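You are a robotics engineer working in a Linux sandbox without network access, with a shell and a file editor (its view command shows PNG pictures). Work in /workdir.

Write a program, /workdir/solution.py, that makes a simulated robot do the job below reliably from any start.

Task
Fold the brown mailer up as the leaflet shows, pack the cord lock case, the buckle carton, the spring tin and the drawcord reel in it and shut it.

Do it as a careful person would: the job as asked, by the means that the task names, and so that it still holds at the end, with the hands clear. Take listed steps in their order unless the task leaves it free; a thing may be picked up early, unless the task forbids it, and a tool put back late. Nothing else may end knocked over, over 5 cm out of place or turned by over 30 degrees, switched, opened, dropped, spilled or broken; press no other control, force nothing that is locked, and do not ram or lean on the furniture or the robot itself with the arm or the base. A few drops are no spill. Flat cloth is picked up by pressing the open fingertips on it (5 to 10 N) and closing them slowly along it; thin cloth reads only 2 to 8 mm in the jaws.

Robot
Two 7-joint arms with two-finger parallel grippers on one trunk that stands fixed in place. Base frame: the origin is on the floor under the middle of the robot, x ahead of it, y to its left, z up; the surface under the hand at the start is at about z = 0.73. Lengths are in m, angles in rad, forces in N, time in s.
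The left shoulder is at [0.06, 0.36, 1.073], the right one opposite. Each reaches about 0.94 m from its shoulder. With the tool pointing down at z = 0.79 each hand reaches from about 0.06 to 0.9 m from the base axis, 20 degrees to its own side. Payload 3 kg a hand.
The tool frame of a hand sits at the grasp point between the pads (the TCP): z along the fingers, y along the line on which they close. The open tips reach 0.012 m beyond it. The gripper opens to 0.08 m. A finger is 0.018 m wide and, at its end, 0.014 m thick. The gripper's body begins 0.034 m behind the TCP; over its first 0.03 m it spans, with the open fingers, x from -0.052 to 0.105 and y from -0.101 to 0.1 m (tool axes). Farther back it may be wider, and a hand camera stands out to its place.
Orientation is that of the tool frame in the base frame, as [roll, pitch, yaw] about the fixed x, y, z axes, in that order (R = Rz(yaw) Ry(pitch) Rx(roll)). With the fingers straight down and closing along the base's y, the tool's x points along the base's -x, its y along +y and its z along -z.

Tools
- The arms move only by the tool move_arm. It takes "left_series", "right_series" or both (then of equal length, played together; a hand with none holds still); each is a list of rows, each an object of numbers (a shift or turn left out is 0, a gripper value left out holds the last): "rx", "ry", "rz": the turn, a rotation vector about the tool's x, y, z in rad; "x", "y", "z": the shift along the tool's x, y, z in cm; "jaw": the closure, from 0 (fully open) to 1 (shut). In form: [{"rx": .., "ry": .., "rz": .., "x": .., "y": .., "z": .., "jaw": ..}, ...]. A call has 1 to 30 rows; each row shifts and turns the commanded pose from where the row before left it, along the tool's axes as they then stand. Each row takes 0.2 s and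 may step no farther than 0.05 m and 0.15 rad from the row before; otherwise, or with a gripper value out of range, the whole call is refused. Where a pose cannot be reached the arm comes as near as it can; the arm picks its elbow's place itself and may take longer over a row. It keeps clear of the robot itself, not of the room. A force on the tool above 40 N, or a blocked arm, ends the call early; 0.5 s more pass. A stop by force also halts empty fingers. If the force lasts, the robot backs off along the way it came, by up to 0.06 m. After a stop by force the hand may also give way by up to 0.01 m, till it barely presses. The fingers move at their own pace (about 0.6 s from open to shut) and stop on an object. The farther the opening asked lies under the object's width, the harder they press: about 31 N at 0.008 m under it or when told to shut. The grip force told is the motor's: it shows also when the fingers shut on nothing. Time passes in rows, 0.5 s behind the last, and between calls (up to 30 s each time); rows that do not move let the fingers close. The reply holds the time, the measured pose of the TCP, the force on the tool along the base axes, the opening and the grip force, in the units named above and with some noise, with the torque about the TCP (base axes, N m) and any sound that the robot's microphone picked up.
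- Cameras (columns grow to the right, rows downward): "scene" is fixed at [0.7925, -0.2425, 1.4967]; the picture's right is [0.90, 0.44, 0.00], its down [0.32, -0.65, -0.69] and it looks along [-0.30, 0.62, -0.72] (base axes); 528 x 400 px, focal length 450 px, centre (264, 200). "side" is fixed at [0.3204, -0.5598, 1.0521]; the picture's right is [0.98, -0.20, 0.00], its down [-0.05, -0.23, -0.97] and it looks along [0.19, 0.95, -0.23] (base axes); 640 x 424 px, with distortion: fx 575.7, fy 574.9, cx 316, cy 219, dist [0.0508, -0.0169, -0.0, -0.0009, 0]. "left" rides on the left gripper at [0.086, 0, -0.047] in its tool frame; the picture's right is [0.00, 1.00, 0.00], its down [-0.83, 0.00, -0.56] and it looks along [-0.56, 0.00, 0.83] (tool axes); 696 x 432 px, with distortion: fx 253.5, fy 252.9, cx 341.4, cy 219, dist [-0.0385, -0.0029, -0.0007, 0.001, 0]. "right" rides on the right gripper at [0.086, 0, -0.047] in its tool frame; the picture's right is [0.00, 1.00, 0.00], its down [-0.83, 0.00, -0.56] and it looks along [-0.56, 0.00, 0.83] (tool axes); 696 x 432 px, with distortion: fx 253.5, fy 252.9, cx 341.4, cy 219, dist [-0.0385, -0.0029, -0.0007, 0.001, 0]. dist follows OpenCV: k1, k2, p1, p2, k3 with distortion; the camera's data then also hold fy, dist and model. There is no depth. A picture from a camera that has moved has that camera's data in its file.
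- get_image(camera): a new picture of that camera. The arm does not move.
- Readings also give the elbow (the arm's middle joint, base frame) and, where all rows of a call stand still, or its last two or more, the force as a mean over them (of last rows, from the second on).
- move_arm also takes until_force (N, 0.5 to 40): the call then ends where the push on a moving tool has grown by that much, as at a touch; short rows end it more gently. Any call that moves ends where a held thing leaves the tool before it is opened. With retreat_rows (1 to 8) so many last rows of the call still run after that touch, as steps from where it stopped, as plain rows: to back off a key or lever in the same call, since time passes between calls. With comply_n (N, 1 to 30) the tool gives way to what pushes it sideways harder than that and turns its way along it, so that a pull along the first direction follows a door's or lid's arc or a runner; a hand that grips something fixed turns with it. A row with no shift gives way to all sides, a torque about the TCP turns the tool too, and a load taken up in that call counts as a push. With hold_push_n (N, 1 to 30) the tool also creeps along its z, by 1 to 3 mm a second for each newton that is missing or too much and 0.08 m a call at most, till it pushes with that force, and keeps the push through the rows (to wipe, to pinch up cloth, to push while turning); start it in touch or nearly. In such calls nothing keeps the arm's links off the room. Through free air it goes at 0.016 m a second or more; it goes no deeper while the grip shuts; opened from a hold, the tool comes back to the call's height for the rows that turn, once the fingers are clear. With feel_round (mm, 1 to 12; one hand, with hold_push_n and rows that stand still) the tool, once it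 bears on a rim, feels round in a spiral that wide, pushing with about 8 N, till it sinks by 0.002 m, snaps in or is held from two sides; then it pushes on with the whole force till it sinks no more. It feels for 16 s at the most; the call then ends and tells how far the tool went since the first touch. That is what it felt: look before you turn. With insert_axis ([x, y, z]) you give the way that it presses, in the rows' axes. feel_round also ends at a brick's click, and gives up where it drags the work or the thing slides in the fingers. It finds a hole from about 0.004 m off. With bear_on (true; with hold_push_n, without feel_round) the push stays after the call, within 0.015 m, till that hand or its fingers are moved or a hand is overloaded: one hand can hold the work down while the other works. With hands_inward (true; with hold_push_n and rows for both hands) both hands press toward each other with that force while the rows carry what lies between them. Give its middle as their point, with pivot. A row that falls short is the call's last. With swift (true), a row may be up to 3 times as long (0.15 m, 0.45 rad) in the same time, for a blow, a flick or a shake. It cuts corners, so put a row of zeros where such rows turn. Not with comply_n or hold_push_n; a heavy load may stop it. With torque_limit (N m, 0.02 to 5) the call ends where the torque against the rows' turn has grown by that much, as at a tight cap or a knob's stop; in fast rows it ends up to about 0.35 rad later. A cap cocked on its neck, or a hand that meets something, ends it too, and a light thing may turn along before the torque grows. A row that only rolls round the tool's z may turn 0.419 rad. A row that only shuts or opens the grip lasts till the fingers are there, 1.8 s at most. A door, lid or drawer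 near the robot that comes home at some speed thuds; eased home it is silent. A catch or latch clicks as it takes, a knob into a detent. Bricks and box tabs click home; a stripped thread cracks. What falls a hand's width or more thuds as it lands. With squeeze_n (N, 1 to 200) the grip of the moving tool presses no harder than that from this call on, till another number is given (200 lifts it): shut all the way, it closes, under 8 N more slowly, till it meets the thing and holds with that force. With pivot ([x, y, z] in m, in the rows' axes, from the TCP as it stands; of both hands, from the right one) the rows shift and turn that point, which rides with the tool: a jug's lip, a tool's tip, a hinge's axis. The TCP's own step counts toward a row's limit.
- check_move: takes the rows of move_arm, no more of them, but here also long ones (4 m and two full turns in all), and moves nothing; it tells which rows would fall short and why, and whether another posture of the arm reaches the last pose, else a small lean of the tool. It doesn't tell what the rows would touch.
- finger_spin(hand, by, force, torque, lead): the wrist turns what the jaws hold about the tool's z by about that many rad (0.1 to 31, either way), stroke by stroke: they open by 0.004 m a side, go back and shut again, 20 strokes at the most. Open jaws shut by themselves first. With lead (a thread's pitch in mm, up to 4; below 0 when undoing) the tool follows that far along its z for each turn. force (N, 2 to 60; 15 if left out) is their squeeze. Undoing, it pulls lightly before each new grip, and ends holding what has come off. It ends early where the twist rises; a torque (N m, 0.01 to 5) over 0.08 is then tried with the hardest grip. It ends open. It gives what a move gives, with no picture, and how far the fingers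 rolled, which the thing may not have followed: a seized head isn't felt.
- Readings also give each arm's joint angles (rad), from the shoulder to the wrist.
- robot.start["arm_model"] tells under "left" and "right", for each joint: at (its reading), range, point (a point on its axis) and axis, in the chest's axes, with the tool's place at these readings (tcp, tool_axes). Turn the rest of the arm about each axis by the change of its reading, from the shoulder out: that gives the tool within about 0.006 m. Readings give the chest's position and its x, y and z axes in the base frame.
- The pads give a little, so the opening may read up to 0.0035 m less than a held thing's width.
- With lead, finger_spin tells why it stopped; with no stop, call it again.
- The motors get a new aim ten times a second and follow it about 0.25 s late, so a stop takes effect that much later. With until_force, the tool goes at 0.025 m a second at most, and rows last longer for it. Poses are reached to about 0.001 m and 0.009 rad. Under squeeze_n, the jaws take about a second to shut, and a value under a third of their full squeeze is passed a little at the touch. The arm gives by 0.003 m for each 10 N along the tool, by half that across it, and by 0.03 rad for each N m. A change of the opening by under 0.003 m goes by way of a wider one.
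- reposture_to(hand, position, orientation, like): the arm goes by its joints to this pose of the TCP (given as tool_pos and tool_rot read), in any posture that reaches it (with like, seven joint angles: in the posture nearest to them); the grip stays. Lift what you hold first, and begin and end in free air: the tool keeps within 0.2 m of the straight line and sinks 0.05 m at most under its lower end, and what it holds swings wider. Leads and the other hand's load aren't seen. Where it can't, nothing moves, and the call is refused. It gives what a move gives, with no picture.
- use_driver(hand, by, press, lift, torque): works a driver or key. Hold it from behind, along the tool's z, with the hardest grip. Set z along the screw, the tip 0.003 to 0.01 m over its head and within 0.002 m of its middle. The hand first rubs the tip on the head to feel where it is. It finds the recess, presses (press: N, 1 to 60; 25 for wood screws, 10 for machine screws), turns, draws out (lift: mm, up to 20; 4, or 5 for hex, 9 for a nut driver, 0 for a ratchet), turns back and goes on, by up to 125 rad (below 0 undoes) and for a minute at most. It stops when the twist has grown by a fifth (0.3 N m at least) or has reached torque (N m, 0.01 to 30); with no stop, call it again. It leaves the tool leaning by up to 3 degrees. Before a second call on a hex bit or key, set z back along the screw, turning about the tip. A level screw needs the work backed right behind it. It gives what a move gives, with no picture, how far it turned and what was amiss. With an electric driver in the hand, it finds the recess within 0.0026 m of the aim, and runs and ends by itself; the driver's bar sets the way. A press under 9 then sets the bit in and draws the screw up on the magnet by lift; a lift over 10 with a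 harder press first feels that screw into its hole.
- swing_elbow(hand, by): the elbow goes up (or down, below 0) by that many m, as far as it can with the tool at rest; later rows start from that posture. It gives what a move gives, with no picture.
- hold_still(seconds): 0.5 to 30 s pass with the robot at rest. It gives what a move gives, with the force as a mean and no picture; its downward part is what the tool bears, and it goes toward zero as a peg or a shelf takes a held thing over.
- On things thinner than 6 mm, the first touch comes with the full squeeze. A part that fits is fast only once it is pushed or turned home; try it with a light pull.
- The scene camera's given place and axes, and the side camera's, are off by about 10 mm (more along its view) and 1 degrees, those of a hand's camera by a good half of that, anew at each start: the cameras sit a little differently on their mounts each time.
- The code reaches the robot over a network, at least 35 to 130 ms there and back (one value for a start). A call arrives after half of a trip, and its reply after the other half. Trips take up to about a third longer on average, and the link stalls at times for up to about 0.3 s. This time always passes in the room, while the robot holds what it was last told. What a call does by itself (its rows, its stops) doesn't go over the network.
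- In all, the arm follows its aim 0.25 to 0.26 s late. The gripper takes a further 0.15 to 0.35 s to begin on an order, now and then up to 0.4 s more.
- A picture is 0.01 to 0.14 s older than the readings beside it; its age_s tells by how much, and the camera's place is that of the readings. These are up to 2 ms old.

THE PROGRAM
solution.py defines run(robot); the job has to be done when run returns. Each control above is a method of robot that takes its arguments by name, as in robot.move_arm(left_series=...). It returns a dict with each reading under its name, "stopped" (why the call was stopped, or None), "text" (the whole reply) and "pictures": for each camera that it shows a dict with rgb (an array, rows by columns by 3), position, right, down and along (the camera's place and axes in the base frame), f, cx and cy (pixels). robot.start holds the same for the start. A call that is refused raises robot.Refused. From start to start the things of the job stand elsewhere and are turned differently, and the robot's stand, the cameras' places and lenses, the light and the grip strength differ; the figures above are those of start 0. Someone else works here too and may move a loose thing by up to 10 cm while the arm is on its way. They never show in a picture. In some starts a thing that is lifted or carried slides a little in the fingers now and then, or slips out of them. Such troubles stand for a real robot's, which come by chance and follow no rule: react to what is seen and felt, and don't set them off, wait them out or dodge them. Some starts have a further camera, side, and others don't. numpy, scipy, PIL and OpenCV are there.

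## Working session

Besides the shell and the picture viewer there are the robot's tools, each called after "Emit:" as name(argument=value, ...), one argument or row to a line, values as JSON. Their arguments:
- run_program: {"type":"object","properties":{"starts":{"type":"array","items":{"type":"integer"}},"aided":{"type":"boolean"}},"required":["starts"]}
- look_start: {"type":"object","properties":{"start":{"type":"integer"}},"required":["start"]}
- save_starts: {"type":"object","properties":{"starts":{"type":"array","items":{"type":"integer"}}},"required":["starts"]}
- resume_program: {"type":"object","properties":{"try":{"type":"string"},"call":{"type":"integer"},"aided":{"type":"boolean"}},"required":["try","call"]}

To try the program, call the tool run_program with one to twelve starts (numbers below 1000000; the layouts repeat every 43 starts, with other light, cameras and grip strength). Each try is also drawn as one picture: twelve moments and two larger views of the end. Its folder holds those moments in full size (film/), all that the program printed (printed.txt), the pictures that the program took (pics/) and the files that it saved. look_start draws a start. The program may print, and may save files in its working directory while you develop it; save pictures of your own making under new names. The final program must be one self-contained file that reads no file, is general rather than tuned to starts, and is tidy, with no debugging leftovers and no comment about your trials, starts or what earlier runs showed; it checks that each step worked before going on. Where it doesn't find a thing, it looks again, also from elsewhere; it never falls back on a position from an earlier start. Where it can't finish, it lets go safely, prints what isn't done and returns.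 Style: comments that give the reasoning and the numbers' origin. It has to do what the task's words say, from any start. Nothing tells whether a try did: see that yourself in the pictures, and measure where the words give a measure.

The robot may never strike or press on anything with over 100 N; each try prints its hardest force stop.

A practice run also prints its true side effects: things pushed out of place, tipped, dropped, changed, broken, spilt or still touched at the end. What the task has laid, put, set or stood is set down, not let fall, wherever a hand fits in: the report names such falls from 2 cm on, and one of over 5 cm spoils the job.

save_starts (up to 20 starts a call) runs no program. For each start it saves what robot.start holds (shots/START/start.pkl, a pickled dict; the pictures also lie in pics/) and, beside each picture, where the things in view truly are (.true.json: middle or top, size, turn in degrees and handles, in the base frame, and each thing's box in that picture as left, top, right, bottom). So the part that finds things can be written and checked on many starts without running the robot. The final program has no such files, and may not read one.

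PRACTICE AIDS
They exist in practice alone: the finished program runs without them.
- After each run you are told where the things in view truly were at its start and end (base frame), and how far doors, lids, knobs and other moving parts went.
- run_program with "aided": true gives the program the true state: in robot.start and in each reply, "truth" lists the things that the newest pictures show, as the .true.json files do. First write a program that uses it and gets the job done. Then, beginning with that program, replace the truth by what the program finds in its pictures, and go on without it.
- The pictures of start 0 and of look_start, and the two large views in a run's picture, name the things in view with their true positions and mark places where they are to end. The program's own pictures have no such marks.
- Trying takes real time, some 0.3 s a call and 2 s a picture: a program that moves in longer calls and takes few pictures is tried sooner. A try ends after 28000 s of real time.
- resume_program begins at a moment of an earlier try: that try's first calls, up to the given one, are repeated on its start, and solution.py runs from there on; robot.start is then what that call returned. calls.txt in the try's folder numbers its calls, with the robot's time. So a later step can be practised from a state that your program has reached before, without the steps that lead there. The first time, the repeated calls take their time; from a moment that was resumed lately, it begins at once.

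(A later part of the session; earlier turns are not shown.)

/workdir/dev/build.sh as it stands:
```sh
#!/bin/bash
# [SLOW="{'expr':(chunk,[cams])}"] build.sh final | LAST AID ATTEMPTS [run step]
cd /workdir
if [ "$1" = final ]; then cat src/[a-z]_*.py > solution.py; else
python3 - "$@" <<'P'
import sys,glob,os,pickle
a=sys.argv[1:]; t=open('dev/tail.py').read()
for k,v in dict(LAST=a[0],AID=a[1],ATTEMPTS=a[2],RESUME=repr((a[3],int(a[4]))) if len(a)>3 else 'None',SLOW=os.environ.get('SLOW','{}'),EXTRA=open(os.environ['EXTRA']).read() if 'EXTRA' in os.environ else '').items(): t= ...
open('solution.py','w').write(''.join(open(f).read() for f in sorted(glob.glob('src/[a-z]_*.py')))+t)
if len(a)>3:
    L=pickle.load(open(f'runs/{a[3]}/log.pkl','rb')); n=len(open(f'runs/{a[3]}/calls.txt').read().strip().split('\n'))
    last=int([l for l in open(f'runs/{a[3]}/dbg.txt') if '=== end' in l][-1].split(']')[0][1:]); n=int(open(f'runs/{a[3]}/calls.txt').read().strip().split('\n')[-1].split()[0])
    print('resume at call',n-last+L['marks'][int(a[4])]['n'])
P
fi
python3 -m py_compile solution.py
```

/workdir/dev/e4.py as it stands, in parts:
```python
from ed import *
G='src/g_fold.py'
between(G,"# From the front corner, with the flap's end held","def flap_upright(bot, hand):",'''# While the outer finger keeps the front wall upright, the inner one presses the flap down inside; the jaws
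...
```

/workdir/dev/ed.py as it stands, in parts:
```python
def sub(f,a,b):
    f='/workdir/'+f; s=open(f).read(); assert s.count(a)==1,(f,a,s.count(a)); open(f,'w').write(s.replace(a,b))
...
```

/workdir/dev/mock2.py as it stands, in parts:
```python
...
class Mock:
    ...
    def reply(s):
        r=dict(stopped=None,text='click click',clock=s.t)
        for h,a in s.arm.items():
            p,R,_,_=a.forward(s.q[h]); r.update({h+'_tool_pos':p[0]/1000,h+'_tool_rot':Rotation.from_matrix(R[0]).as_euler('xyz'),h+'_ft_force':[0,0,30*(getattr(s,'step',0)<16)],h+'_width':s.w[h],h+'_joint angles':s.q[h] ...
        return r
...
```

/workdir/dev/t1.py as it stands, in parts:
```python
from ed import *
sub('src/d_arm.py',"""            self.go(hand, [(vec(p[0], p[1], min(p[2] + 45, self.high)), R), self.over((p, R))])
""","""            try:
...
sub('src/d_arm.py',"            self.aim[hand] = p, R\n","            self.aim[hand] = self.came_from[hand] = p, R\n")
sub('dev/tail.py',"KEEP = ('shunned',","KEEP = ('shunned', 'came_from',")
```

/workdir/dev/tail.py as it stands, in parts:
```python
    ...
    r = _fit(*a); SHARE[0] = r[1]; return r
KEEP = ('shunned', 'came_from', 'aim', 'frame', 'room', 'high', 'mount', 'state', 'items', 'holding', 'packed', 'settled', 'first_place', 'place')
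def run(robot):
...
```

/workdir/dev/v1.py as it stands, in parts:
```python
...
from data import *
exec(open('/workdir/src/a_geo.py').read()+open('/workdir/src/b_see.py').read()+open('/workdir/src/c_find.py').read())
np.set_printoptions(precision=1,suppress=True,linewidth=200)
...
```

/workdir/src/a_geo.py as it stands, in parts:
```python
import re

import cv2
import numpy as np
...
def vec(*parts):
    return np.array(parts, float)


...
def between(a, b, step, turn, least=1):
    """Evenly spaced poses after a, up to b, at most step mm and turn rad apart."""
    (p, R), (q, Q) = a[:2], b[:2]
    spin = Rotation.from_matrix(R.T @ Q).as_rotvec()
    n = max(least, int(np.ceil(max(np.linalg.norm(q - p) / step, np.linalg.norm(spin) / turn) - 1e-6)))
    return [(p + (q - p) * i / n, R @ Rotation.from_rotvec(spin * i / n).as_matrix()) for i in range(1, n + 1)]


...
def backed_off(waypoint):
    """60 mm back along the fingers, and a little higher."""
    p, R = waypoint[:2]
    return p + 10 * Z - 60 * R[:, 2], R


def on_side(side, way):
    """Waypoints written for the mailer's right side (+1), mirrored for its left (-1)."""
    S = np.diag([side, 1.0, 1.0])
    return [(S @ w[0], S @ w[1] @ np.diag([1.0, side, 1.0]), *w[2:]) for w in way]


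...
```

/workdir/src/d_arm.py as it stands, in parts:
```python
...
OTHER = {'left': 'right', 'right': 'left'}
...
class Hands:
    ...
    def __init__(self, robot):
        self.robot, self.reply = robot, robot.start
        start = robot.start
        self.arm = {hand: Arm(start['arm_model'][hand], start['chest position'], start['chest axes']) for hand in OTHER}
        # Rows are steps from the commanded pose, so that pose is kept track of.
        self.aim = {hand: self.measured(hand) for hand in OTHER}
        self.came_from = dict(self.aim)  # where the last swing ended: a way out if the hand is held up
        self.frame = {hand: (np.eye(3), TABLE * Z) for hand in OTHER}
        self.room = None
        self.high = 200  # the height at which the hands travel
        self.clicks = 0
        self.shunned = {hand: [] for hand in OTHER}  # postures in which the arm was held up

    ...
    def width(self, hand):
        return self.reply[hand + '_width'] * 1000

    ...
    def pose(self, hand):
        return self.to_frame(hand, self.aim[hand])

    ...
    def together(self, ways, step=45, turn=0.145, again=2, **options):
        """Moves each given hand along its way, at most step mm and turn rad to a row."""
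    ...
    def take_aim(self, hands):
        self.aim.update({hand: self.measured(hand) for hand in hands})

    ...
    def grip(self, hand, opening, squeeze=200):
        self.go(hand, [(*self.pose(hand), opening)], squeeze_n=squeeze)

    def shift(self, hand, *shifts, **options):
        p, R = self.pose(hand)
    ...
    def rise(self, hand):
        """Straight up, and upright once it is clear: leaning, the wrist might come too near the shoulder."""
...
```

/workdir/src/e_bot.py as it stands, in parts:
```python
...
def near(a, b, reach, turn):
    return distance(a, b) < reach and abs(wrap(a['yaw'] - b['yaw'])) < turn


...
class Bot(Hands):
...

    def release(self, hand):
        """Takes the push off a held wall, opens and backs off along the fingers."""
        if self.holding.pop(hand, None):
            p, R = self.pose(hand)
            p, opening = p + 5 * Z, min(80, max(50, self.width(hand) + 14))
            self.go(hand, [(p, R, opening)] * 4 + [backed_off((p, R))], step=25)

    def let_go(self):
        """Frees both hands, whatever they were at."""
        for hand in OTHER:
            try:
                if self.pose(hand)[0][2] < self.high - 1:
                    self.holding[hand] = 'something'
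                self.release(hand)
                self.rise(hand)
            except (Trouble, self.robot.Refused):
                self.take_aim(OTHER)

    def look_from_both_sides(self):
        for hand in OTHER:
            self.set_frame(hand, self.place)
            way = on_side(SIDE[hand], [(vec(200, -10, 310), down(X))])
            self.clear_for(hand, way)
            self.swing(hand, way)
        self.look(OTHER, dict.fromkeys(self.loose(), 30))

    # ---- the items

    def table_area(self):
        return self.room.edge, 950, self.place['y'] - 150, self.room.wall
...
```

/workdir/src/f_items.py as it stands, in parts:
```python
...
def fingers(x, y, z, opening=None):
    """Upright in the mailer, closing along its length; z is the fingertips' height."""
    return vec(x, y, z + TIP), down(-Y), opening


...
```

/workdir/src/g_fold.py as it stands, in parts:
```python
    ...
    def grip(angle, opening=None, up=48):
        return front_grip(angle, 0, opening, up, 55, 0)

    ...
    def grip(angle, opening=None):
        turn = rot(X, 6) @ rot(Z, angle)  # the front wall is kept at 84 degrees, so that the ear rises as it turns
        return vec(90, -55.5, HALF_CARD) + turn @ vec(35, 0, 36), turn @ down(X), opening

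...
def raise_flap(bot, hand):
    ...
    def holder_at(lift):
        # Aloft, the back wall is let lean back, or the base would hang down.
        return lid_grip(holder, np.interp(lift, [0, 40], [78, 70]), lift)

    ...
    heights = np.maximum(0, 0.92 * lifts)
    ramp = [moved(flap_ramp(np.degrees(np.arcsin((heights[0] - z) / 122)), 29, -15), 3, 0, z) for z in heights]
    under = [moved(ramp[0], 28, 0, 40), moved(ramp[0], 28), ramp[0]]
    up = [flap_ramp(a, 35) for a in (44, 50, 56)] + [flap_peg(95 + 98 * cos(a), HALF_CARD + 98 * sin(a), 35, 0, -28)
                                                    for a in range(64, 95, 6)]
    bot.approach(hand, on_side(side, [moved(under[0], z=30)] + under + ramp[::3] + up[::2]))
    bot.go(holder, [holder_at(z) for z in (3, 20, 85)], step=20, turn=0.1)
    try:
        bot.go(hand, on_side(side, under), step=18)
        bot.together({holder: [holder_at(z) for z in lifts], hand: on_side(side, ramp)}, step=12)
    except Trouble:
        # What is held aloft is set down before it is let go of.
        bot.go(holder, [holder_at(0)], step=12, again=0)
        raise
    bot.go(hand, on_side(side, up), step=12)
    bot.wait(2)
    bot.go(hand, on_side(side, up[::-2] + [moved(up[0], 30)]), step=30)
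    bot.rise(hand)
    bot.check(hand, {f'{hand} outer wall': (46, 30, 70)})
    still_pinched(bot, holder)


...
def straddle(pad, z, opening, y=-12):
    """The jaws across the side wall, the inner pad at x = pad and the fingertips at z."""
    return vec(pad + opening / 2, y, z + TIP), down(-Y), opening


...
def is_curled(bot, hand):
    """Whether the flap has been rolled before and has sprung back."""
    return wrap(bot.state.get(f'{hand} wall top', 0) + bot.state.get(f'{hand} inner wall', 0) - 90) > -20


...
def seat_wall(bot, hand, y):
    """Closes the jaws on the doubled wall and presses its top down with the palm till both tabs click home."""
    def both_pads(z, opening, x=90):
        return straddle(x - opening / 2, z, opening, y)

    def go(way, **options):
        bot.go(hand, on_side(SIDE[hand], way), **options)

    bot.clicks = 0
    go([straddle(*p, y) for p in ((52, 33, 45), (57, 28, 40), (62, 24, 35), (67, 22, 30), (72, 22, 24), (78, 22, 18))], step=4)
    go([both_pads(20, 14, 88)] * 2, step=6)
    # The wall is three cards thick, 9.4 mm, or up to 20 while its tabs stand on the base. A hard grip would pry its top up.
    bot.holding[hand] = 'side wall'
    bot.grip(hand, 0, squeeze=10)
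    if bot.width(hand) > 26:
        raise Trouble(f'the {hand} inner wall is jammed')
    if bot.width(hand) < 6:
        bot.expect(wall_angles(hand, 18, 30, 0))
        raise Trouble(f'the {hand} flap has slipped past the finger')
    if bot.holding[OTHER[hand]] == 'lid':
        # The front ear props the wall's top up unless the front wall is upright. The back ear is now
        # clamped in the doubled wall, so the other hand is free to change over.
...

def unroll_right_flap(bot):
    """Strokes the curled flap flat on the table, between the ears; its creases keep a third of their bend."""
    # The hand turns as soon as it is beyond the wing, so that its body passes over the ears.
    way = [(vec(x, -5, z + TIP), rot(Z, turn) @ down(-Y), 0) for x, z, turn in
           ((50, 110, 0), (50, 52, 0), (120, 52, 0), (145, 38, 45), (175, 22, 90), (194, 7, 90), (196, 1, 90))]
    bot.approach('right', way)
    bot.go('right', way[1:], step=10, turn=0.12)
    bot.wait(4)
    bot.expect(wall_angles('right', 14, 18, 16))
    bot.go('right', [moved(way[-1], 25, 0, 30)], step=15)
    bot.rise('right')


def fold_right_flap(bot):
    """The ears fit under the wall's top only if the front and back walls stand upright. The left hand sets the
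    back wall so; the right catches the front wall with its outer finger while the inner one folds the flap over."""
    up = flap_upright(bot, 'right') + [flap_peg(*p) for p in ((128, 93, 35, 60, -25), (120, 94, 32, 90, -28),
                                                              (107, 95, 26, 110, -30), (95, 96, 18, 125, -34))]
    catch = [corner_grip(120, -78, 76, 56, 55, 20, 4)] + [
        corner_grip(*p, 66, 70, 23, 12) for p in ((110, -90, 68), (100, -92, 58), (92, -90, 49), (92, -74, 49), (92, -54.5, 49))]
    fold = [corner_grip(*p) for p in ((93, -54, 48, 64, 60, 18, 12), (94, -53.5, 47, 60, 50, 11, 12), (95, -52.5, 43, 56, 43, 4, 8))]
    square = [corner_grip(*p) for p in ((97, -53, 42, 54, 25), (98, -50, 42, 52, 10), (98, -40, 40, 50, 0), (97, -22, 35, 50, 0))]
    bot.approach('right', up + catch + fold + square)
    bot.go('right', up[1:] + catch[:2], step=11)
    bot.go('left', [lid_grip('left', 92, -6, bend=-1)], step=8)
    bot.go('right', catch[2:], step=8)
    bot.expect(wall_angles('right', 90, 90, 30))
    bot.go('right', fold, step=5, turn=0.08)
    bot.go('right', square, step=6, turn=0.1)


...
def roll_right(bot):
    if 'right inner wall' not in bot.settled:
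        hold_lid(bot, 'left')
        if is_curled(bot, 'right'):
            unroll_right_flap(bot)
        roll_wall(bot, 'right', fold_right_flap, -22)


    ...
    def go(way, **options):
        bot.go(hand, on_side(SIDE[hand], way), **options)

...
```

```bash
cd /workdir/dev; cp -r ../src ../bak/src_070; python3 - <<'P'
from ed import *
between('src/g_fold.py','def unroll_right_flap','def fold_right_flap','')
sub('src/g_fold.py',"""        if is_curled(bot, 'right'):
            unroll_right_flap(bot)
""","")
sub('src/g_fold.py',"""    bot.clicks = 0
    go([straddle(*p, y) for p in ((52""","""    bot.clicks, bot.holding[hand] = 0, 'side wall'
    go([straddle(*p, y) for p in ((52""")
sub('src/g_fold.py',"""    bot.holding[hand] = 'side wall'
    bot.grip(hand, 0, squeeze=10)""","""    bot.grip(hand, 0, squeeze=10)""")
sub('src/g_fold.py',"""    try:
        bot.go(hand, on_side(side, under), step=18)
        bot.together({holder: [holder_at(z) for z in lifts], hand: on_side(side, ramp)}, step=12)
    except Trouble:
        # What is held aloft is set down before it is let go of.
        bot.go(holder, [holder_at(0)], step=12, again=0)
        raise
""","""    bot.go(hand, on_side(side, under), step=18)
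    bot.together({holder: [holder_at(z) for z in lifts], hand: on_side(side, ramp)}, step=12)
""")
between('src/e_bot.py','    def release(self, hand):','    def look_from_both_sides','''    def release(self, hand):
        """Takes the push off a held wall, opens and backs off along the fingers."""
        held = self.holding.pop(hand, None)
        if held:
            p, R = self.pose(hand)
            # A side wall that is not seated uncurls, and would hook on a finger that stayed near.
            opening = 80 if held == 'side wall' else min(80, max(50, self.width(hand) + 14))
            self.go(hand, [(p + 5 * Z, R, opening)] * 4 + [backed_off((p + 5 * Z, R))], step=25)

    def set_down(self, hand):
        """What the jaws hold aloft is lowered to where it was gripped, or till it bears on something."""
        p, R = self.pose(hand)
        if self.width(hand) > 1.5 and self.reply[hand + '_finger_force'] > 5 and p[2] > self.gripped_at[hand] + 10:
            with suppress(Trouble):
                self.go(hand, [(vec(p[0], p[1], self.gripped_at[hand]), R)], step=10, again=0, until_force=8)

    def let_go(self):
        """Frees both hands, whatever they were at."""
        for hand in OTHER:
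            try:
                self.set_down(hand)
                if self.pose(hand)[0][2] < self.high - 1:
                    self.holding.setdefault(hand, 'something')
                self.release(hand)
                self.rise(hand)
            except (Trouble, self.robot.Refused):
                self.take_aim(OTHER)

''')
sub('src/d_arm.py',"""        self.go(hand, [(*self.pose(hand), opening)], squeeze_n=squeeze)
""","""        self.go(hand, [(*self.pose(hand), opening)], squeeze_n=squeeze)
        self.gripped_at[hand] = self.pose(hand)[0][2]
""")
sub('src/d_arm.py',"""        self.clicks = 0
""","""        self.gripped_at = dict.fromkeys(OTHER, np.inf)  # the height at which the jaws last gripped
        self.clicks = 0
""")
sub('src/a_geo.py',"import re\n","import re\nfrom contextlib import suppress\n")
sub('dev/tail.py',"KEEP = ('shunned',","KEEP = ('gripped_at', 'shunned',")
P
cat ../src/b_see.py ../src/c_find.py
```

```text
# ---------------------------------------------------------------- seeing

CORNERS, EDGE_POINTS = panel_points(), panel_points(spacing=5)
PANEL_ENDS = np.cumsum([len(corners) for corners in CORNERS.values()])[:-1]


def sample(image, uv):
    uv = np.asarray(uv, np.float32)
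    return cv2.remap(image, uv[..., 0], uv[..., 1], cv2.INTER_LINEAR, borderValue=0)


def blur(image, sigma):
    return cv2.GaussianBlur(image, (0, 0), sigma)


class Shot:
    """A hand camera's picture, freed of distortion, with its colours told against the table's."""

    def __init__(self, picture, mount, hiding=()):
        # mount: the camera's offset from its given place (3 shifts, 3 turns); calibration updates it.
        self.mount = mount
        self.place = np.array(picture['position']) * 1000
        self.axes = np.column_stack([picture[k] for k in ('right', 'down', 'along')])
        self.f = vec(picture['f'], picture.get('fy', picture['f']))
        self.centre = vec(picture['cx'], picture['cy'])
        K = np.array([[self.f[0], 0, self.centre[0]], [0, self.f[1], self.centre[1]], [0, 0, 1]])
        rgb = cv2.undistort(np.float32(picture['rgb']), K, np.array(picture.get('dist', np.zeros(5)), float))
        self.known = np.float32(rgb.sum(2) > 0)
        for centre, radius in hiding:
            self.hide(centre, radius)
        # Log colour ratios are the same in sun and shade. Most of a picture is grey table or wall,
        # so its 35th percentile of yellowness is the colour cast.
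        red, green, blue = np.moveaxis(np.log(blur(rgb, 0.7) + 4), 2, 0)
        self.light = (red + green + blue) / 3
        yellow, rosy = (red + green) / 2 - blue, red - green
        cast = np.percentile(yellow[self.known > 0], 35)
        self.yellow = yellow - cast
        self.rosy = rosy - np.median(rosy[np.abs(self.yellow) < 0.05])
        # The card is 0.30 yellower than the table and 0.16 rosier; red and orange things are far rosier.
        self.brown = np.float32(np.clip((self.yellow - 0.05) / 0.2, 0, 1) * (self.rosy < 0.42))
        self.votes = cv2.resize((2 * self.brown - 1) * self.known, None, fx=0.5, fy=0.5, interpolation=cv2.INTER_AREA)

    def local(self, points):
        turn = Rotation.from_rotvec(np.radians(self.mount[3:])).as_matrix()
        return ((points - self.place) @ self.axes - self.mount[:3]) @ turn

    def pixels(self, points):
        q = self.local(points)
        return self.centre + self.f * q[..., :2] / np.maximum(q[..., 2:], 10)

    def hide(self, centre, radius):
        """Marks what a ball of the robot covers as unknown."""
        q = self.local(centre)
        if q[2] > radius / 2:
            across = unit(np.cross(q, X))
            angles = np.arange(0, 360, 30)[:, None]
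            rim = q + radius * (cos(angles) * across + sin(angles) * np.cross(unit(q), across))
            uv = self.centre + self.f * rim[:, :2] / np.maximum(rim[:, 2:], 5)
            cv2.fillConvexPoly(self.known, cv2.convexHull(np.int32(uv)), 0)

    def from_above(self, image, xs, ys, height=0.0):
        """The image laid on a level grid (rows x, columns y), and where on it anything was seen."""
        grid = np.stack(np.broadcast_arrays(xs[:, None], ys, TABLE + height), 2)
        uv = self.pixels(grid)
        return sample(image, uv), (sample(self.known, uv) > 0.99) & (self.local(grid)[..., 2] > 10)

    def silhouette(self, corners, scale):
        """The mailer's silhouette, from its corners in the base frame, at `scale` times the picture's size."""
        mask = np.zeros([int(n * scale) for n in self.known.shape], np.uint8)
        uv = np.int32(np.round(16 * ((self.pixels(corners) + 0.5) * scale - 0.5)))
        for panel in np.split(uv, PANEL_ENDS):
            for face in np.split(panel, 2):
                cv2.fillPoly(mask, [face], 1, shift=4)
        return mask

    def on_mailer(self, state, xs, ys, height, margin=7):
        """Where on a level grid the picture shows the mailer, or lies within margin / 2 pixels of it."""
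        mask = cv2.dilate(self.silhouette(in_room(CORNERS, state), 1), np.ones((margin, margin)))
        return self.from_above(np.float32(mask), xs, ys, height)[0] > 0.1

    def edge_gaps(self, state, reach):
        """For the model's edge points on its silhouette: which they are, their outward normals,
        how many pixels farther out the brown ends, and whether a clean edge was there at all."""
        drawn = np.float32(self.silhouette(in_room(CORNERS, state), 3))
        drawn = blur(cv2.resize(drawn, self.known.shape[::-1], interpolation=cv2.INTER_AREA), 1.0)
        uv = self.pixels(in_room(EDGE_POINTS, state))[None]
        normals = -np.column_stack([sample(cv2.Sobel(drawn, -1, *d), uv)[0] for d in ((1, 0), (0, 1))]) / 8
        slope = np.linalg.norm(normals, axis=1)
        which = np.flatnonzero((slope > 0.25) & (sample(drawn, uv)[0] < 0.8))
        if not len(which):
            return which, np.zeros((0, 2)), np.zeros(0), np.zeros(0, bool)
        normals = normals[which] / slope[which, None]
        lines = uv[0, which, None] + np.arange(-reach, reach + 0.5)[:, None] * normals[:, None]
        model, seen = sample(drawn, lines), sample(self.brown, lines)
        usable = (sample(self.known, lines).min(1) > 0.99) & (model[:, 0] > 0.9) & (model[:, -1] < 0.1)
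        inside, outside = seen[:, :1], seen[:, -1:]
        # The area under a step tells where the step is, whatever the blur.
        gaps = ((seen - outside) / np.maximum(inside - outside, 0.1) - model).sum(1)
        clean = (inside[:, 0] > 0.7) & (outside[:, 0] < 0.35)
        return which[usable], normals[usable], gaps[usable], clean[usable]


def overlap(shots, state):
    """Brown pixels inside the model's silhouette, less those that aren't brown."""
    corners = in_room(CORNERS, state)
    return sum(float(shot.votes[shot.silhouette(corners, 0.5) > 0].sum()) for shot in shots)


def rough_fit(shots, state, steps, halvings):
    """Climbs to the best overlap, one value at a time; steps gives each value's first step."""
    best = overlap(shots, state)
    for level in range(halvings):
        climbing = True
        while climbing:
            climbing = False
            for key, step in steps.items():
                for change in (step / 2 ** level, -step / 2 ** level):
                    trial = {**state, key: state.get(key, 0) + change}
                    score = overlap(shots, trial)
                    if score > best + 1:
                        state, best, climbing = trial, score, True
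                        break
    return state, best


def fine_fit(shots, state, spread, mounts=()):
    """Least squares on the silhouette's edges. spread: how far each free value may lie from the given one.

    The given camera mounts are fitted along with it. Returns the state and the share of the outline that fits.
    """
    keys, first, state = list(spread), dict(state), dict(state)
    # A hand camera sits some 6 mm and 0.6 degrees off its given place. The last unknown, in pixels,
    # is how much all brown edges seem to stand out.
    weight = 1 / np.r_[list(spread.values()), np.tile([6, 6, 6, 0.6, 0.6, 0.6], len(mounts)), 0.5]
    swell, share = 0.0, 0.0
    for reach in (9, 7, 5, 4, 4, 4):
        found = [shot.edge_gaps(state, reach) for shot in shots]

        def outward(trial):
            points = in_room(EDGE_POINTS, trial)
            return np.concatenate([(shot.pixels(points[which]) * normals).sum(1)
                                   for shot, (which, normals, _, _) in zip(shots, found)])

        now = outward(state)
        if len(now) < 30:
            return state, 0.0
        columns = [(outward({**state, key: state.get(key, 0) + 0.1}) - now) / 0.1 for key in keys]
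        for mount in mounts:
            for i in range(6):
                mount[i] += 0.1
                columns.append((outward(state) - now) / 0.1)
                mount[i] -= 0.1
        gaps, clean = (np.concatenate([f[i] for f in found]) for i in (2, 3))
        gaps = gaps - swell
        share = float(np.mean(clean & (np.abs(gaps) < 1.5)))
        trust = clean / np.sqrt(1 + (gaps / (reach / 4)) ** 2)
        off = np.r_[[state.get(key, 0) - first.get(key, 0) for key in keys], np.ravel(mounts), swell]
        J = np.vstack([np.column_stack(columns + [np.ones(len(now))]) * trust[:, None], np.diag(weight)])
        change = np.linalg.lstsq(J, np.r_[gaps * trust, -off * weight], rcond=None)[0]
        for key, d in zip(keys, change):
            state[key] = state.get(key, 0) + float(d)
        for i, mount in enumerate(mounts):
            mount += change[len(keys) + 6 * i:][:6]
        swell += change[-1]
    return state, share


def find_blank(shots):
    """The flat blank's rough pose: the largest brown patch on the table, tried in every turn."""
    xs, ys = np.arange(50, 1000, 5.0), np.arange(-500, 800, 5.0)
    views = [shot.from_above(shot.brown, xs, ys) for shot in shots]
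    brown = sum(view * seen for view, seen in views) / np.maximum(1, sum(seen * 1 for _, seen in views))
    count, _, stats, middles = cv2.connectedComponentsWithStats(np.uint8(brown > 0.5))
    if count < 2:
        return None
    column, row = middles[1 + np.argmax(stats[1:, cv2.CC_STAT_AREA])]
    # The blank's centre of area lies 54 mm from the base's middle, toward the lid.
    starts = [{'x': xs[0] + 5 * row + 54 * sin(yaw), 'y': ys[0] + 5 * column - 54 * cos(yaw), 'yaw': yaw}
              for yaw in range(-180, 180, 10)]
    starts.sort(key=lambda state: -overlap(shots, state))
    fits = [rough_fit(shots, state, {'x': 24, 'y': 24, 'yaw': 8}, 4) for state in starts[:4]]
    return max(fits, key=lambda fit: fit[1])[0]


# name: (length, width, height); a round thing has no turn to find.
ITEMS = {'spring tin': (41, 41, 20), 'cord lock case': (64, 44, 22),
         'buckle carton': (62, 40, 21), 'drawcord reel': (42, 42, 21)}
GRID = 1.5


def is_round(name):
    return ITEMS[name][0] == ITEMS[name][1]


def item_looks(name, shot):
    """What tells the item from the table: an image, the height at which the pattern lies, and the least score."""
    if name == 'drawcord reel':
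        return np.clip(shot.rosy - 0.3, 0, 0.4) / 0.4, 11, 0.35
    if name == 'spring tin':
        return np.clip(-shot.yellow - 0.15, 0, 0.3) / 0.3, 10, 0.35
    if name == 'cord lock case':
        return np.clip(shot.rosy, -0.1, 0.2) * (np.abs(shot.yellow) < 0.4) / 0.2, 13, 0.15
    return shot.light, 21, 0.08


def item_pattern(name, yaw):
    """A pattern that sums to nought; its positive and negative parts each weigh one."""
    span = np.arange(-33, 34) * GRID
    u = np.abs(span[:, None] * cos(yaw) + span * sin(yaw))
    v = np.abs(span * cos(yaw) - span[:, None] * sin(yaw))
    length, width, _ = ITEMS[name]
    # Distance outside the item's outline.
    out = np.hypot(u, v) - length / 2 if is_round(name) else np.maximum(u - length / 2, v - width / 2)
    if is_round(name):
        return blur(np.float32((out < 0) / (out < 0).sum() - (out > 12) / (out > 12).sum()), 4)
    if name == 'cord lock case':
        # Two rows of three orange cord locks, 19 mm apart, in a bluish rim.
        high = np.minimum(np.hypot(u, v - 9.5), np.hypot(u - 19, v - 9.5)) < 7
        low = (out > -3) & (out < 4)
    else:
        # A white margin between the darker print and the shade round the carton.
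        high = (out < 0) & (out > -6)
        low = ((out > 0) & (out < 7)) | ((u < 22) & (v < 11))
    return blur(np.float32(high / high.sum() - low / low.sum()), 0.7)


def find_item(name, shot, room, state, area):
    """The item's x, y, yaw and score within area = (x from, x to, y from, y to), or None."""
    image, height, least = item_looks(name, shot)
    xs, ys = (np.arange(low - 33 * GRID, high + 34 * GRID, GRID) for low, high in (area[:2], area[2:]))
    view, seen = shot.from_above(np.float32(image), xs, ys, height)
    # The mailer, the leaflet and the table's edge would mislead, and so would the two bright round things.
    seen &= ~shot.on_mailer(state, xs, ys, height) & (xs[:, None] < room.foot(ys) + 20) & (xs[:, None] > room.edge + 5)
    if is_round(name):
        view = cv2.morphologyEx(view, cv2.MORPH_CLOSE, np.ones((13, 13)))  # fills in the white label
    else:
        bright = np.float32((shot.rosy > 0.5) | (shot.yellow < -0.35))
        seen &= blur(shot.from_above(bright, xs, ys, height)[0], 4) < 0.08
    seen = np.float32(seen)
    # What isn't seen takes the shade of its surroundings.
    view = view * seen + (1 - seen) * blur(view * seen, 8) / np.maximum(blur(seen, 8), 1e-4)
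    possible = (cv2.blur(seen, (31, 31)) > 0.85) & room.on_table(xs[:, None], ys, 5)
    yaws = [0] if is_round(name) else np.arange(0, 180, 6)
    scores = np.array([cv2.matchTemplate(view, item_pattern(name, yaw), cv2.TM_CCORR) for yaw in yaws])
    scores *= possible[33:-33, 33:-33]
    k, row, column = np.unravel_index(np.argmax(scores), scores.shape)
    best = scores[k, row, column]
    if best < least:
        return None
    # The middle of the peak is steadier than its top.
    turns = np.arange(-3, 4) if len(yaws) > 1 else np.zeros(1, int)
    near = np.pad(scores, ((0, 0), (5, 5), (5, 5)))[(k + turns) % len(yaws), row:row + 11, column:column + 11]
    weights = np.maximum(near - 0.85 * best, 0)
    dk, dr, dc = ((weights * (i - i.mean())).sum() / weights.sum() for i in np.indices(near.shape))
    return {'x': xs[row + 33] + dr * GRID, 'y': ys[column + 33] + dc * GRID, 'yaw': 6 * (k + dk), 'score': best}


class Room:
    """What bounds the free table: its front edge, the wall on the left and the leaflet at the back."""

    XS, YS = np.arange(150, 1050, 2.0), np.arange(-450, 850, 2.0)

    def __init__(self, shots, blank):
        xs, ys = self.XS, self.YS
        # The floor is darker than the table. The robot's stand is darker still, so the edge is the farthest clear step.
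        steps = self.all_along(np.hstack([s[:, np.abs(ys - blank['y']) < 350] for s in self.slopes(shots, 0)]))
        steps *= xs < blank['x']
        self.edge = float(xs[(steps >= min(0.025, steps.max())) & (steps >= np.roll(steps, 1))].max())
        # The wall throws a dark seam some 22 mm before its face.
        steps = self.all_along(np.vstack([-s[np.abs(xs - self.edge - 200) < 180] for s in self.slopes(shots, 1)]).T)
        self.wall = float(ys[np.argmax(steps * (ys > blank['y'] + 250))]) + 22
        self.feet = self.leaflet_foot(shots, blank)
        # The leaflet is 265 mm high and leans back by 0.6 of its height.
        self.leaflet = np.array([(x + 0.6 * z + 15, y, TABLE + z) for x, y in zip(self.feet[::20], ys[::20])
                                 if x < xs[-1] for z in range(25, 266, 40)]).reshape(-1, 3)

    def slopes(self, shots, axis):
        """Each shot's change of brightness along the axis; NaN where there is card or no view."""
        for shot in shots:
            light, seen = shot.from_above(shot.light, self.XS, self.YS)
            bare = seen & (shot.from_above(shot.brown, self.XS, self.YS)[0] < 0.5)
            bare = cv2.erode(np.uint8(bare), np.ones((9, 9))) > 0
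            yield np.where(bare, np.gradient(blur(light, 1.5), axis=axis), np.nan)

    @staticmethod
    def all_along(values):
        """Each row's median, or 0 where too little of the row was seen."""
        counted = np.isfinite(values).sum(1) > 40
        typical = np.zeros(len(values))
        typical[counted] = np.nanmedian(values[counted], axis=1)
        return typical

    def leaflet_foot(self, shots, blank):
        """For each y, where the leaflet stands: 30 mm before the nearest of its brown drawings."""
        xs, ys = self.XS, self.YS
        drawn = np.zeros((len(xs), len(ys)), bool)
        for shot in shots:
            brown, seen = shot.from_above(shot.brown * (shot.rosy > 0.05), xs, ys)
            patches = np.uint8(seen & (brown > 0.7) & ~shot.on_mailer(blank, xs, ys, 0, 15))
            drawn |= cv2.morphologyEx(patches, cv2.MORPH_OPEN, np.ones((13, 13))) > 0
        drawn &= (xs[:, None] > self.edge + 370) & (ys > self.wall - 720) & (ys < self.wall - 30)
        nearest = np.float32(np.where(drawn.any(0), xs[drawn.argmax(0)] - 30, xs[-1]))
        # The sheet goes on between the drawings and 50 mm beyond them; to the right stands another like it.
        feet = cv2.erode(nearest[None], np.ones((1, 51)))[0]
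        right = ys < self.wall - 560
        feet[right] = np.minimum(feet[right], feet[~right][:75].min())
        return feet

    def foot(self, y):
        return np.interp(y, self.YS, self.feet)

    def on_table(self, x, y, margin):
        return (x > self.edge + margin) & (x < self.foot(y) - margin) & (y < self.wall - margin)

    def clearance(self, balls):
        """The least distance to the wall or the leaflet, for each set of balls."""
        centres, radii = balls
        least = (self.wall - centres[:, :, 1] - radii).min(1)
        return np.minimum(least, gap(balls, (self.leaflet, vec(15)))) if len(self.leaflet) else least
```

```bash
cd /workdir; dev/build.sh final; python3 -c "import solution"; python3 -m pyflakes solution.py 2>/dev/null; wc -l solution.py
```

```text
2127 solution.py
```

Emit:
run_program(
  starts=[100,101,102,103,104,105,106,107,108,109,110,111],
)

```text
start 100: the program ran to its end; ended at 772 s after 385 calls; force stops 0; side effects: none; picture: runs/071_start100/film.png
truly, at the start (base frame, m): brown mailer middle [0.445, 0.042, 0.731], turned -105.0 degrees; cord lock case middle [0.594, 0.366, 0.741], turned 161.0 degrees; brown mailer inside top [0.449, 0.041, 0.733], turned -105.0 degrees; buckle carton middle [0.603, 0.237, 0.74], turned -28.0 degrees; spring tin middle [0.689, 0.253, 0.74], turned -149.0 degrees; drawcord reel middle [0.462, 0.468, 0.74], turned 38.0 degrees; mailer leaflet middle [0.862, -0.005, 0.863], turned -95.0 degrees; brown mailer tuck flap middle [0.683, -0.023, 0.731], turned to -0.0 degrees (shut 90.0, open 0.0); brown mailer lid middle [0.606, -0.002, 0.731], turned to -0.0 degrees (shut 90.0, open 0.0); brown mailer right lid wing middle [0.58, -0.102, 0.731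], turned to 0.0 degrees (shut 90.0, open 0.0); brown mailer left lid wing middle [0.634, 0.097, 0.731], turned to 0.0 degrees (shut 90.0, open 0.0); brown mailer back wall middle [0.526, 0.02, 0.731], turned to -0.0 degrees (shut 90.0, open 0.0); brown mailer right back ear middle [0.495, -0.09, 0.731], turned to 0.0 degrees (shut 90.0, open 0.0); brown mailer left back ear middle [0.555, 0.13, 0.731], turned to 0.0 degrees (shut 90.0, open 0.0); brown mailer left inner wall middle [0.494, 0.222, 0.731], turned to 0.0 degrees (shut 90.0, open 0.0); brown mailer right outer wall middle [0.412, -0.076, 0.731], turned to -0.0 degrees (shut 90.0, open 0.0)
truly, at the end (base frame, m): brown mailer middle [0.473, 0.036, 0.731], turned -91.0 degrees; cord lock case middle [0.501, 0.058, 0.744], turned -91.0 degrees; brown mailer inside top [0.477, 0.036, 0.733], turned -91.0 degrees; buckle carton middle [0.454, -0.004, 0.743], turned 89.0 degrees; spring tin middle [0.499, -0.008, 0.743], turned -58.0 degrees; drawcord reel middle [0.45, 0.069, 0.743], turned -52.0 degrees; brown mailer left wall top middle [0.474, 0.126, 0.79], turned to 88.2 degrees (shut 90.0, open 0.0); brown mailer right wall top middle [0.472, -0.054, 0.789], turned to 94.2 degrees (shut 90.0, open 0.0); brown mailer left lid wing middle [0.476, 0.117, 0.768], turned to 94.6 degrees (shut 90.0, open 0.0); brown mailer left outer wall middle [0.474, 0.13, 0.761], turned to 89.5 degrees (shut 90.0, open 0.0); brown mailer right lid wing middle [0.474, -0.043, 0.768], turned to 97.2 degrees (shut 90.0, open 0.0); brown mailer left inner wall middle [0.474, 0.123, 0.761], turned to 91.1 degrees (shut 90.0, open 0.0); brown mailer right outer wall middle [0.472, -0.057, 0.761], turned to 89.5 degrees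 (shut 90.0, open 0.0); brown mailer left back ear middle [0.505, 0.126, 0.759], turned to 89.5 degrees (shut 90.0, open 0.0); brown mailer left front ear middle [0.443, 0.127, 0.759], turned to 89.5 degrees (shut 90.0, open 0.0); brown mailer right inner wall middle [0.472, -0.05, 0.761], turned to 85.1 degrees (shut 90.0, open 0.0)
truly, parts that move: brown mailer tuck flap turns from 90 (shut) to 0 (open) degrees: -0 at the start, -1.7 to 110.2 on the way, 88.1 at the end; brown mailer lid turns from 90 (shut) to 0 (open) degrees: -0 at the start, -1 to 91.3 on the way, 91.3 at the end; brown mailer right lid wing turns from 90 (shut) to 0 (open) degrees: 0 at the start, -1.4 to 172 on the way, 97.2 at the end; brown mailer left lid wing turns from 90 (shut) to 0 (open) degrees: 0 at the start, -1.9 to 172 on the way, 94.6 at the end; brown mailer back wall turns from 90 (shut) to 0 (open) degrees: -0 at the start, -0 to 91.3 on the way, 89.3 at the end; brown mailer right back ear turns from 90 (shut) to 0 (open) degrees: 0 at the start, 0 to 147.1 on the way, 89.5 at the end; brown mailer left back ear turns from 90 (shut) to 0 (open) degrees: 0 at the start, 0 to 145.6 on the way, 89.5 at the end; brown mailer left inner wall turns from 90 (shut) to 0 (open) degrees: 0 at the start, 0 to 105.1 on the way, 91.1 at the end
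raising the front wall: stopped (left hand): the arm was blocked (hand on something outside); the commanded pose is now the measured one
The mailer is folded, packed and shut.

start 101: the program ran to its end; ended at 762 s after 375 calls; force stops 0; side effects: none; picture: runs/071_start101/film.png
truly, at the start (base frame, m): brown mailer middle [0.559, 0.171, 0.731], turned 37.0 degrees; cord lock case middle [0.466, 0.496, 0.741], turned 155.0 degrees; brown mailer inside top [0.556, 0.174, 0.733], turned 37.0 degrees; buckle carton middle [0.613, 0.51, 0.74], turned -99.0 degrees; spring tin middle [0.605, 0.43, 0.74], turned 25.0 degrees; drawcord reel middle [0.83, 0.433, 0.74], turned 171.0 degrees; brown mailer left front ear middle [0.518, 0.036, 0.731], turned to -0.0 degrees (shut 90.0, open 0.0); brown mailer front wall middle [0.61, 0.104, 0.731], turned to 0.0 degrees (shut 90.0, open 0.0); brown mailer left outer wall middle [0.461, 0.097, 0.731], turned to -0.0 degrees (shut 90.0, open 0.0); brown mailer left wall top middle [0.435, 0.078, 0.731], turned to 0.0 degrees (shut 90.0, open 0.0); brown mailer left inner wall middle [0.41, 0.059, 0.731], turned to 0.0 degrees (shut 90.0, open 0.0); brown mailer tuck flap middle [0.41, 0.368, 0.731], turned to -0.0 degrees (shut 90.0, open 0.0); liner ring middle [0.575, -0.215, 0.75], turned -90.0 degrees; brown mailer left back ear middle [0.418, 0.168, 0.731], turned to 0.0 degrees (shut 90.0, open 0.0); brown mailer lid middle [0.458, 0.305, 0.731], turned to -0.0 degrees (shut 90.0, open 0.0); brown mailer right front ear middle [0.7, 0.174, 0.731], turned to -0.0 degrees (shut 90.0, open 0.0)
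truly, at the end (base frame, m): brown mailer middle [0.526, 0.083, 0.731], turned -95.0 degrees; cord lock case middle [0.557, 0.104, 0.744], turned 86.0 degrees; brown mailer inside top [0.53, 0.083, 0.733], turned -95.0 degrees; buckle carton middle [0.5, 0.046, 0.743], turned 85.0 degrees; spring tin middle [0.551, 0.038, 0.743], turned 30.0 degrees; drawcord reel middle [0.505, 0.119, 0.743], turned -134.0 degrees; brown mailer left wall top middle [0.534, 0.173, 0.79], turned to 86.4 degrees (shut 90.0, open 0.0); brown mailer right wall top middle [0.519, -0.007, 0.789], turned to 93.3 degrees (shut 90.0, open 0.0); brown mailer right lid wing middle [0.525, 0.003, 0.767], turned to 94.7 degrees (shut 90.0, open 0.0); brown mailer left lid wing middle [0.538, 0.163, 0.767], turned to 93.4 degrees (shut 90.0, open 0.0); brown mailer left outer wall middle [0.534, 0.177, 0.761], turned to 89.5 degrees (shut 90.0, open 0.0); brown mailer right outer wall middle [0.519, -0.01, 0.761], turned to 89.5 degrees (shut 90.0, open 0.0); brown mailer right back ear middle [0.552, -0.009, 0.761], turned to 89.4 degrees (shut 90.0, open 0.0); brown mailer left inner wall middle [0.533, 0.17, 0.761], turned to 92.8 degrees (shut 90.0, open 0.0); brown mailer left front ear middle [0.503, 0.176, 0.759], turned to 89.5 degrees (shut 90.0, open 0.0); brown mailer right inner wall middle [0.519, -0.003, 0.761], turned to 86.0 degrees (shut 90.0, open 0.0)
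truly, parts that move: brown mailer left front ear turns from 90 (shut) to 0 (open) degrees: -0 at the start, -0 to 90 on the way, 89.5 at the end; brown mailer front wall turns from 90 (shut) to 0 (open) degrees: 0 at the start, 0 to 125.3 on the way, 89.8 at the end; brown mailer left outer wall turns from 90 (shut) to 0 (open) degrees: -0 at the start, -0 to 90.4 on the way, 89.5 at the end; brown mailer left wall top turns from 90 (shut) to 0 (open) degrees: 0 at the start, 0 to 89.6 on the way, 86.4 at the end; brown mailer left inner wall turns from 90 (shut) to 0 (open) degrees: 0 at the start, 0 to 110.1 on the way, 92.8 at the end; brown mailer tuck flap turns from 90 (shut) to 0 (open) degrees: -0 at the start, -2 to 103.7 on the way, 83.7 at the end; brown mailer left back ear turns from 90 (shut) to 0 (open) degrees: 0 at the start, 0 to 146.3 on the way, 89.4 at the end; brown mailer lid turns from 90 (shut) to 0 (open) degrees: -0 at the start, -1.4 to 95.3 on the way, 95.3 at the end
bending the left wing: the left wing stands at 80 degrees
The mailer is folded, packed and shut.

start 102: the program ran to its end; ended at 689 s after 347 calls; force stops 0; side effects: none; picture: runs/071_start102/film.png
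truly, at the start (base frame, m): brown mailer middle [0.457, 0.111, 0.731], turned 151.0 degrees; cord lock case middle [0.507, 0.41, 0.741], turned 21.0 degrees; brown mailer inside top [0.455, 0.107, 0.733], turned 151.0 degrees; buckle carton middle [0.689, 0.282, 0.74], turned -110.0 degrees; spring tin middle [0.518, 0.323, 0.74], turned 32.0 degrees; drawcord reel middle [0.599, 0.362, 0.74], turned -98.0 degrees; brown mailer back wall middle [0.416, 0.037, 0.731], turned to -0.0 degrees (shut 90.0, open 0.0); brown mailer left outer wall middle [0.564, 0.051, 0.731], turned to -0.0 degrees (shut 90.0, open 0.0); brown mailer left back ear middle [0.516, -0.018, 0.731], turned to 0.0 degrees (shut 90.0, open 0.0); brown mailer left wall top middle [0.592, 0.035, 0.731], turned to 0.0 degrees (shut 90.0, open 0.0); brown mailer front wall middle [0.498, 0.184, 0.731], turned to 0.0 degrees (shut 90.0, open 0.0); brown mailer left front ear middle [0.598, 0.127, 0.731], turned to -0.0 degrees (shut 90.0, open 0.0); brown mailer lid middle [0.375, -0.036, 0.731], turned to -0.0 degrees (shut 90.0, open 0.0); brown mailer left inner wall middle [0.62, 0.019, 0.731], turned to 0.0 degrees (shut 90.0, open 0.0); brown mailer left lid wing middle [0.465, -0.087, 0.731], turned to 0.0 degrees (shut 90.0, open 0.0); brown mailer right back ear middle [0.317, 0.094, 0.731], turned to 0.0 degrees (shut 90.0, open 0.0)
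truly, at the end (base frame, m): brown mailer middle [0.484, 0.038, 0.731], turned -89.0 degrees; cord lock case middle [0.513, 0.062, 0.744], turned -89.0 degrees; brown mailer inside top [0.488, 0.038, 0.733], turned -89.0 degrees; buckle carton middle [0.463, -0.002, 0.743], turned -89.0 degrees; spring tin middle [0.513, -0.004, 0.743], turned 66.0 degrees; drawcord reel middle [0.46, 0.071, 0.743], turned -127.0 degrees; brown mailer left wall top middle [0.483, 0.128, 0.789], turned to 94.2 degrees (shut 90.0, open 0.0); brown mailer right wall top middle [0.486, -0.052, 0.789], turned to 91.9 degrees (shut 90.0, open 0.0); brown mailer left lid wing middle [0.487, 0.118, 0.768], turned to 95.6 degrees (shut 90.0, open 0.0); brown mailer left outer wall middle [0.483, 0.132, 0.761], turned to 89.5 degrees (shut 90.0, open 0.0); brown mailer left inner wall middle [0.483, 0.125, 0.761], turned to 85.1 degrees (shut 90.0, open 0.0); brown mailer left back ear middle [0.516, 0.129, 0.76], turned to 89.5 degrees (shut 90.0, open 0.0); brown mailer left front ear middle [0.451, 0.128, 0.76], turned to 89.5 degrees (shut 90.0, open 0.0); brown mailer right lid wing middle [0.49, -0.043, 0.768], turned to 93.3 degrees (shut 90.0, open 0.0); brown mailer right outer wall middle [0.486, -0.055, 0.761], turned to 89.5 degrees (shut 90.0, open 0.0); brown mailer right inner wall middle [0.486, -0.048, 0.761], turned to 87.4 degrees (shut 90.0, open 0.0)
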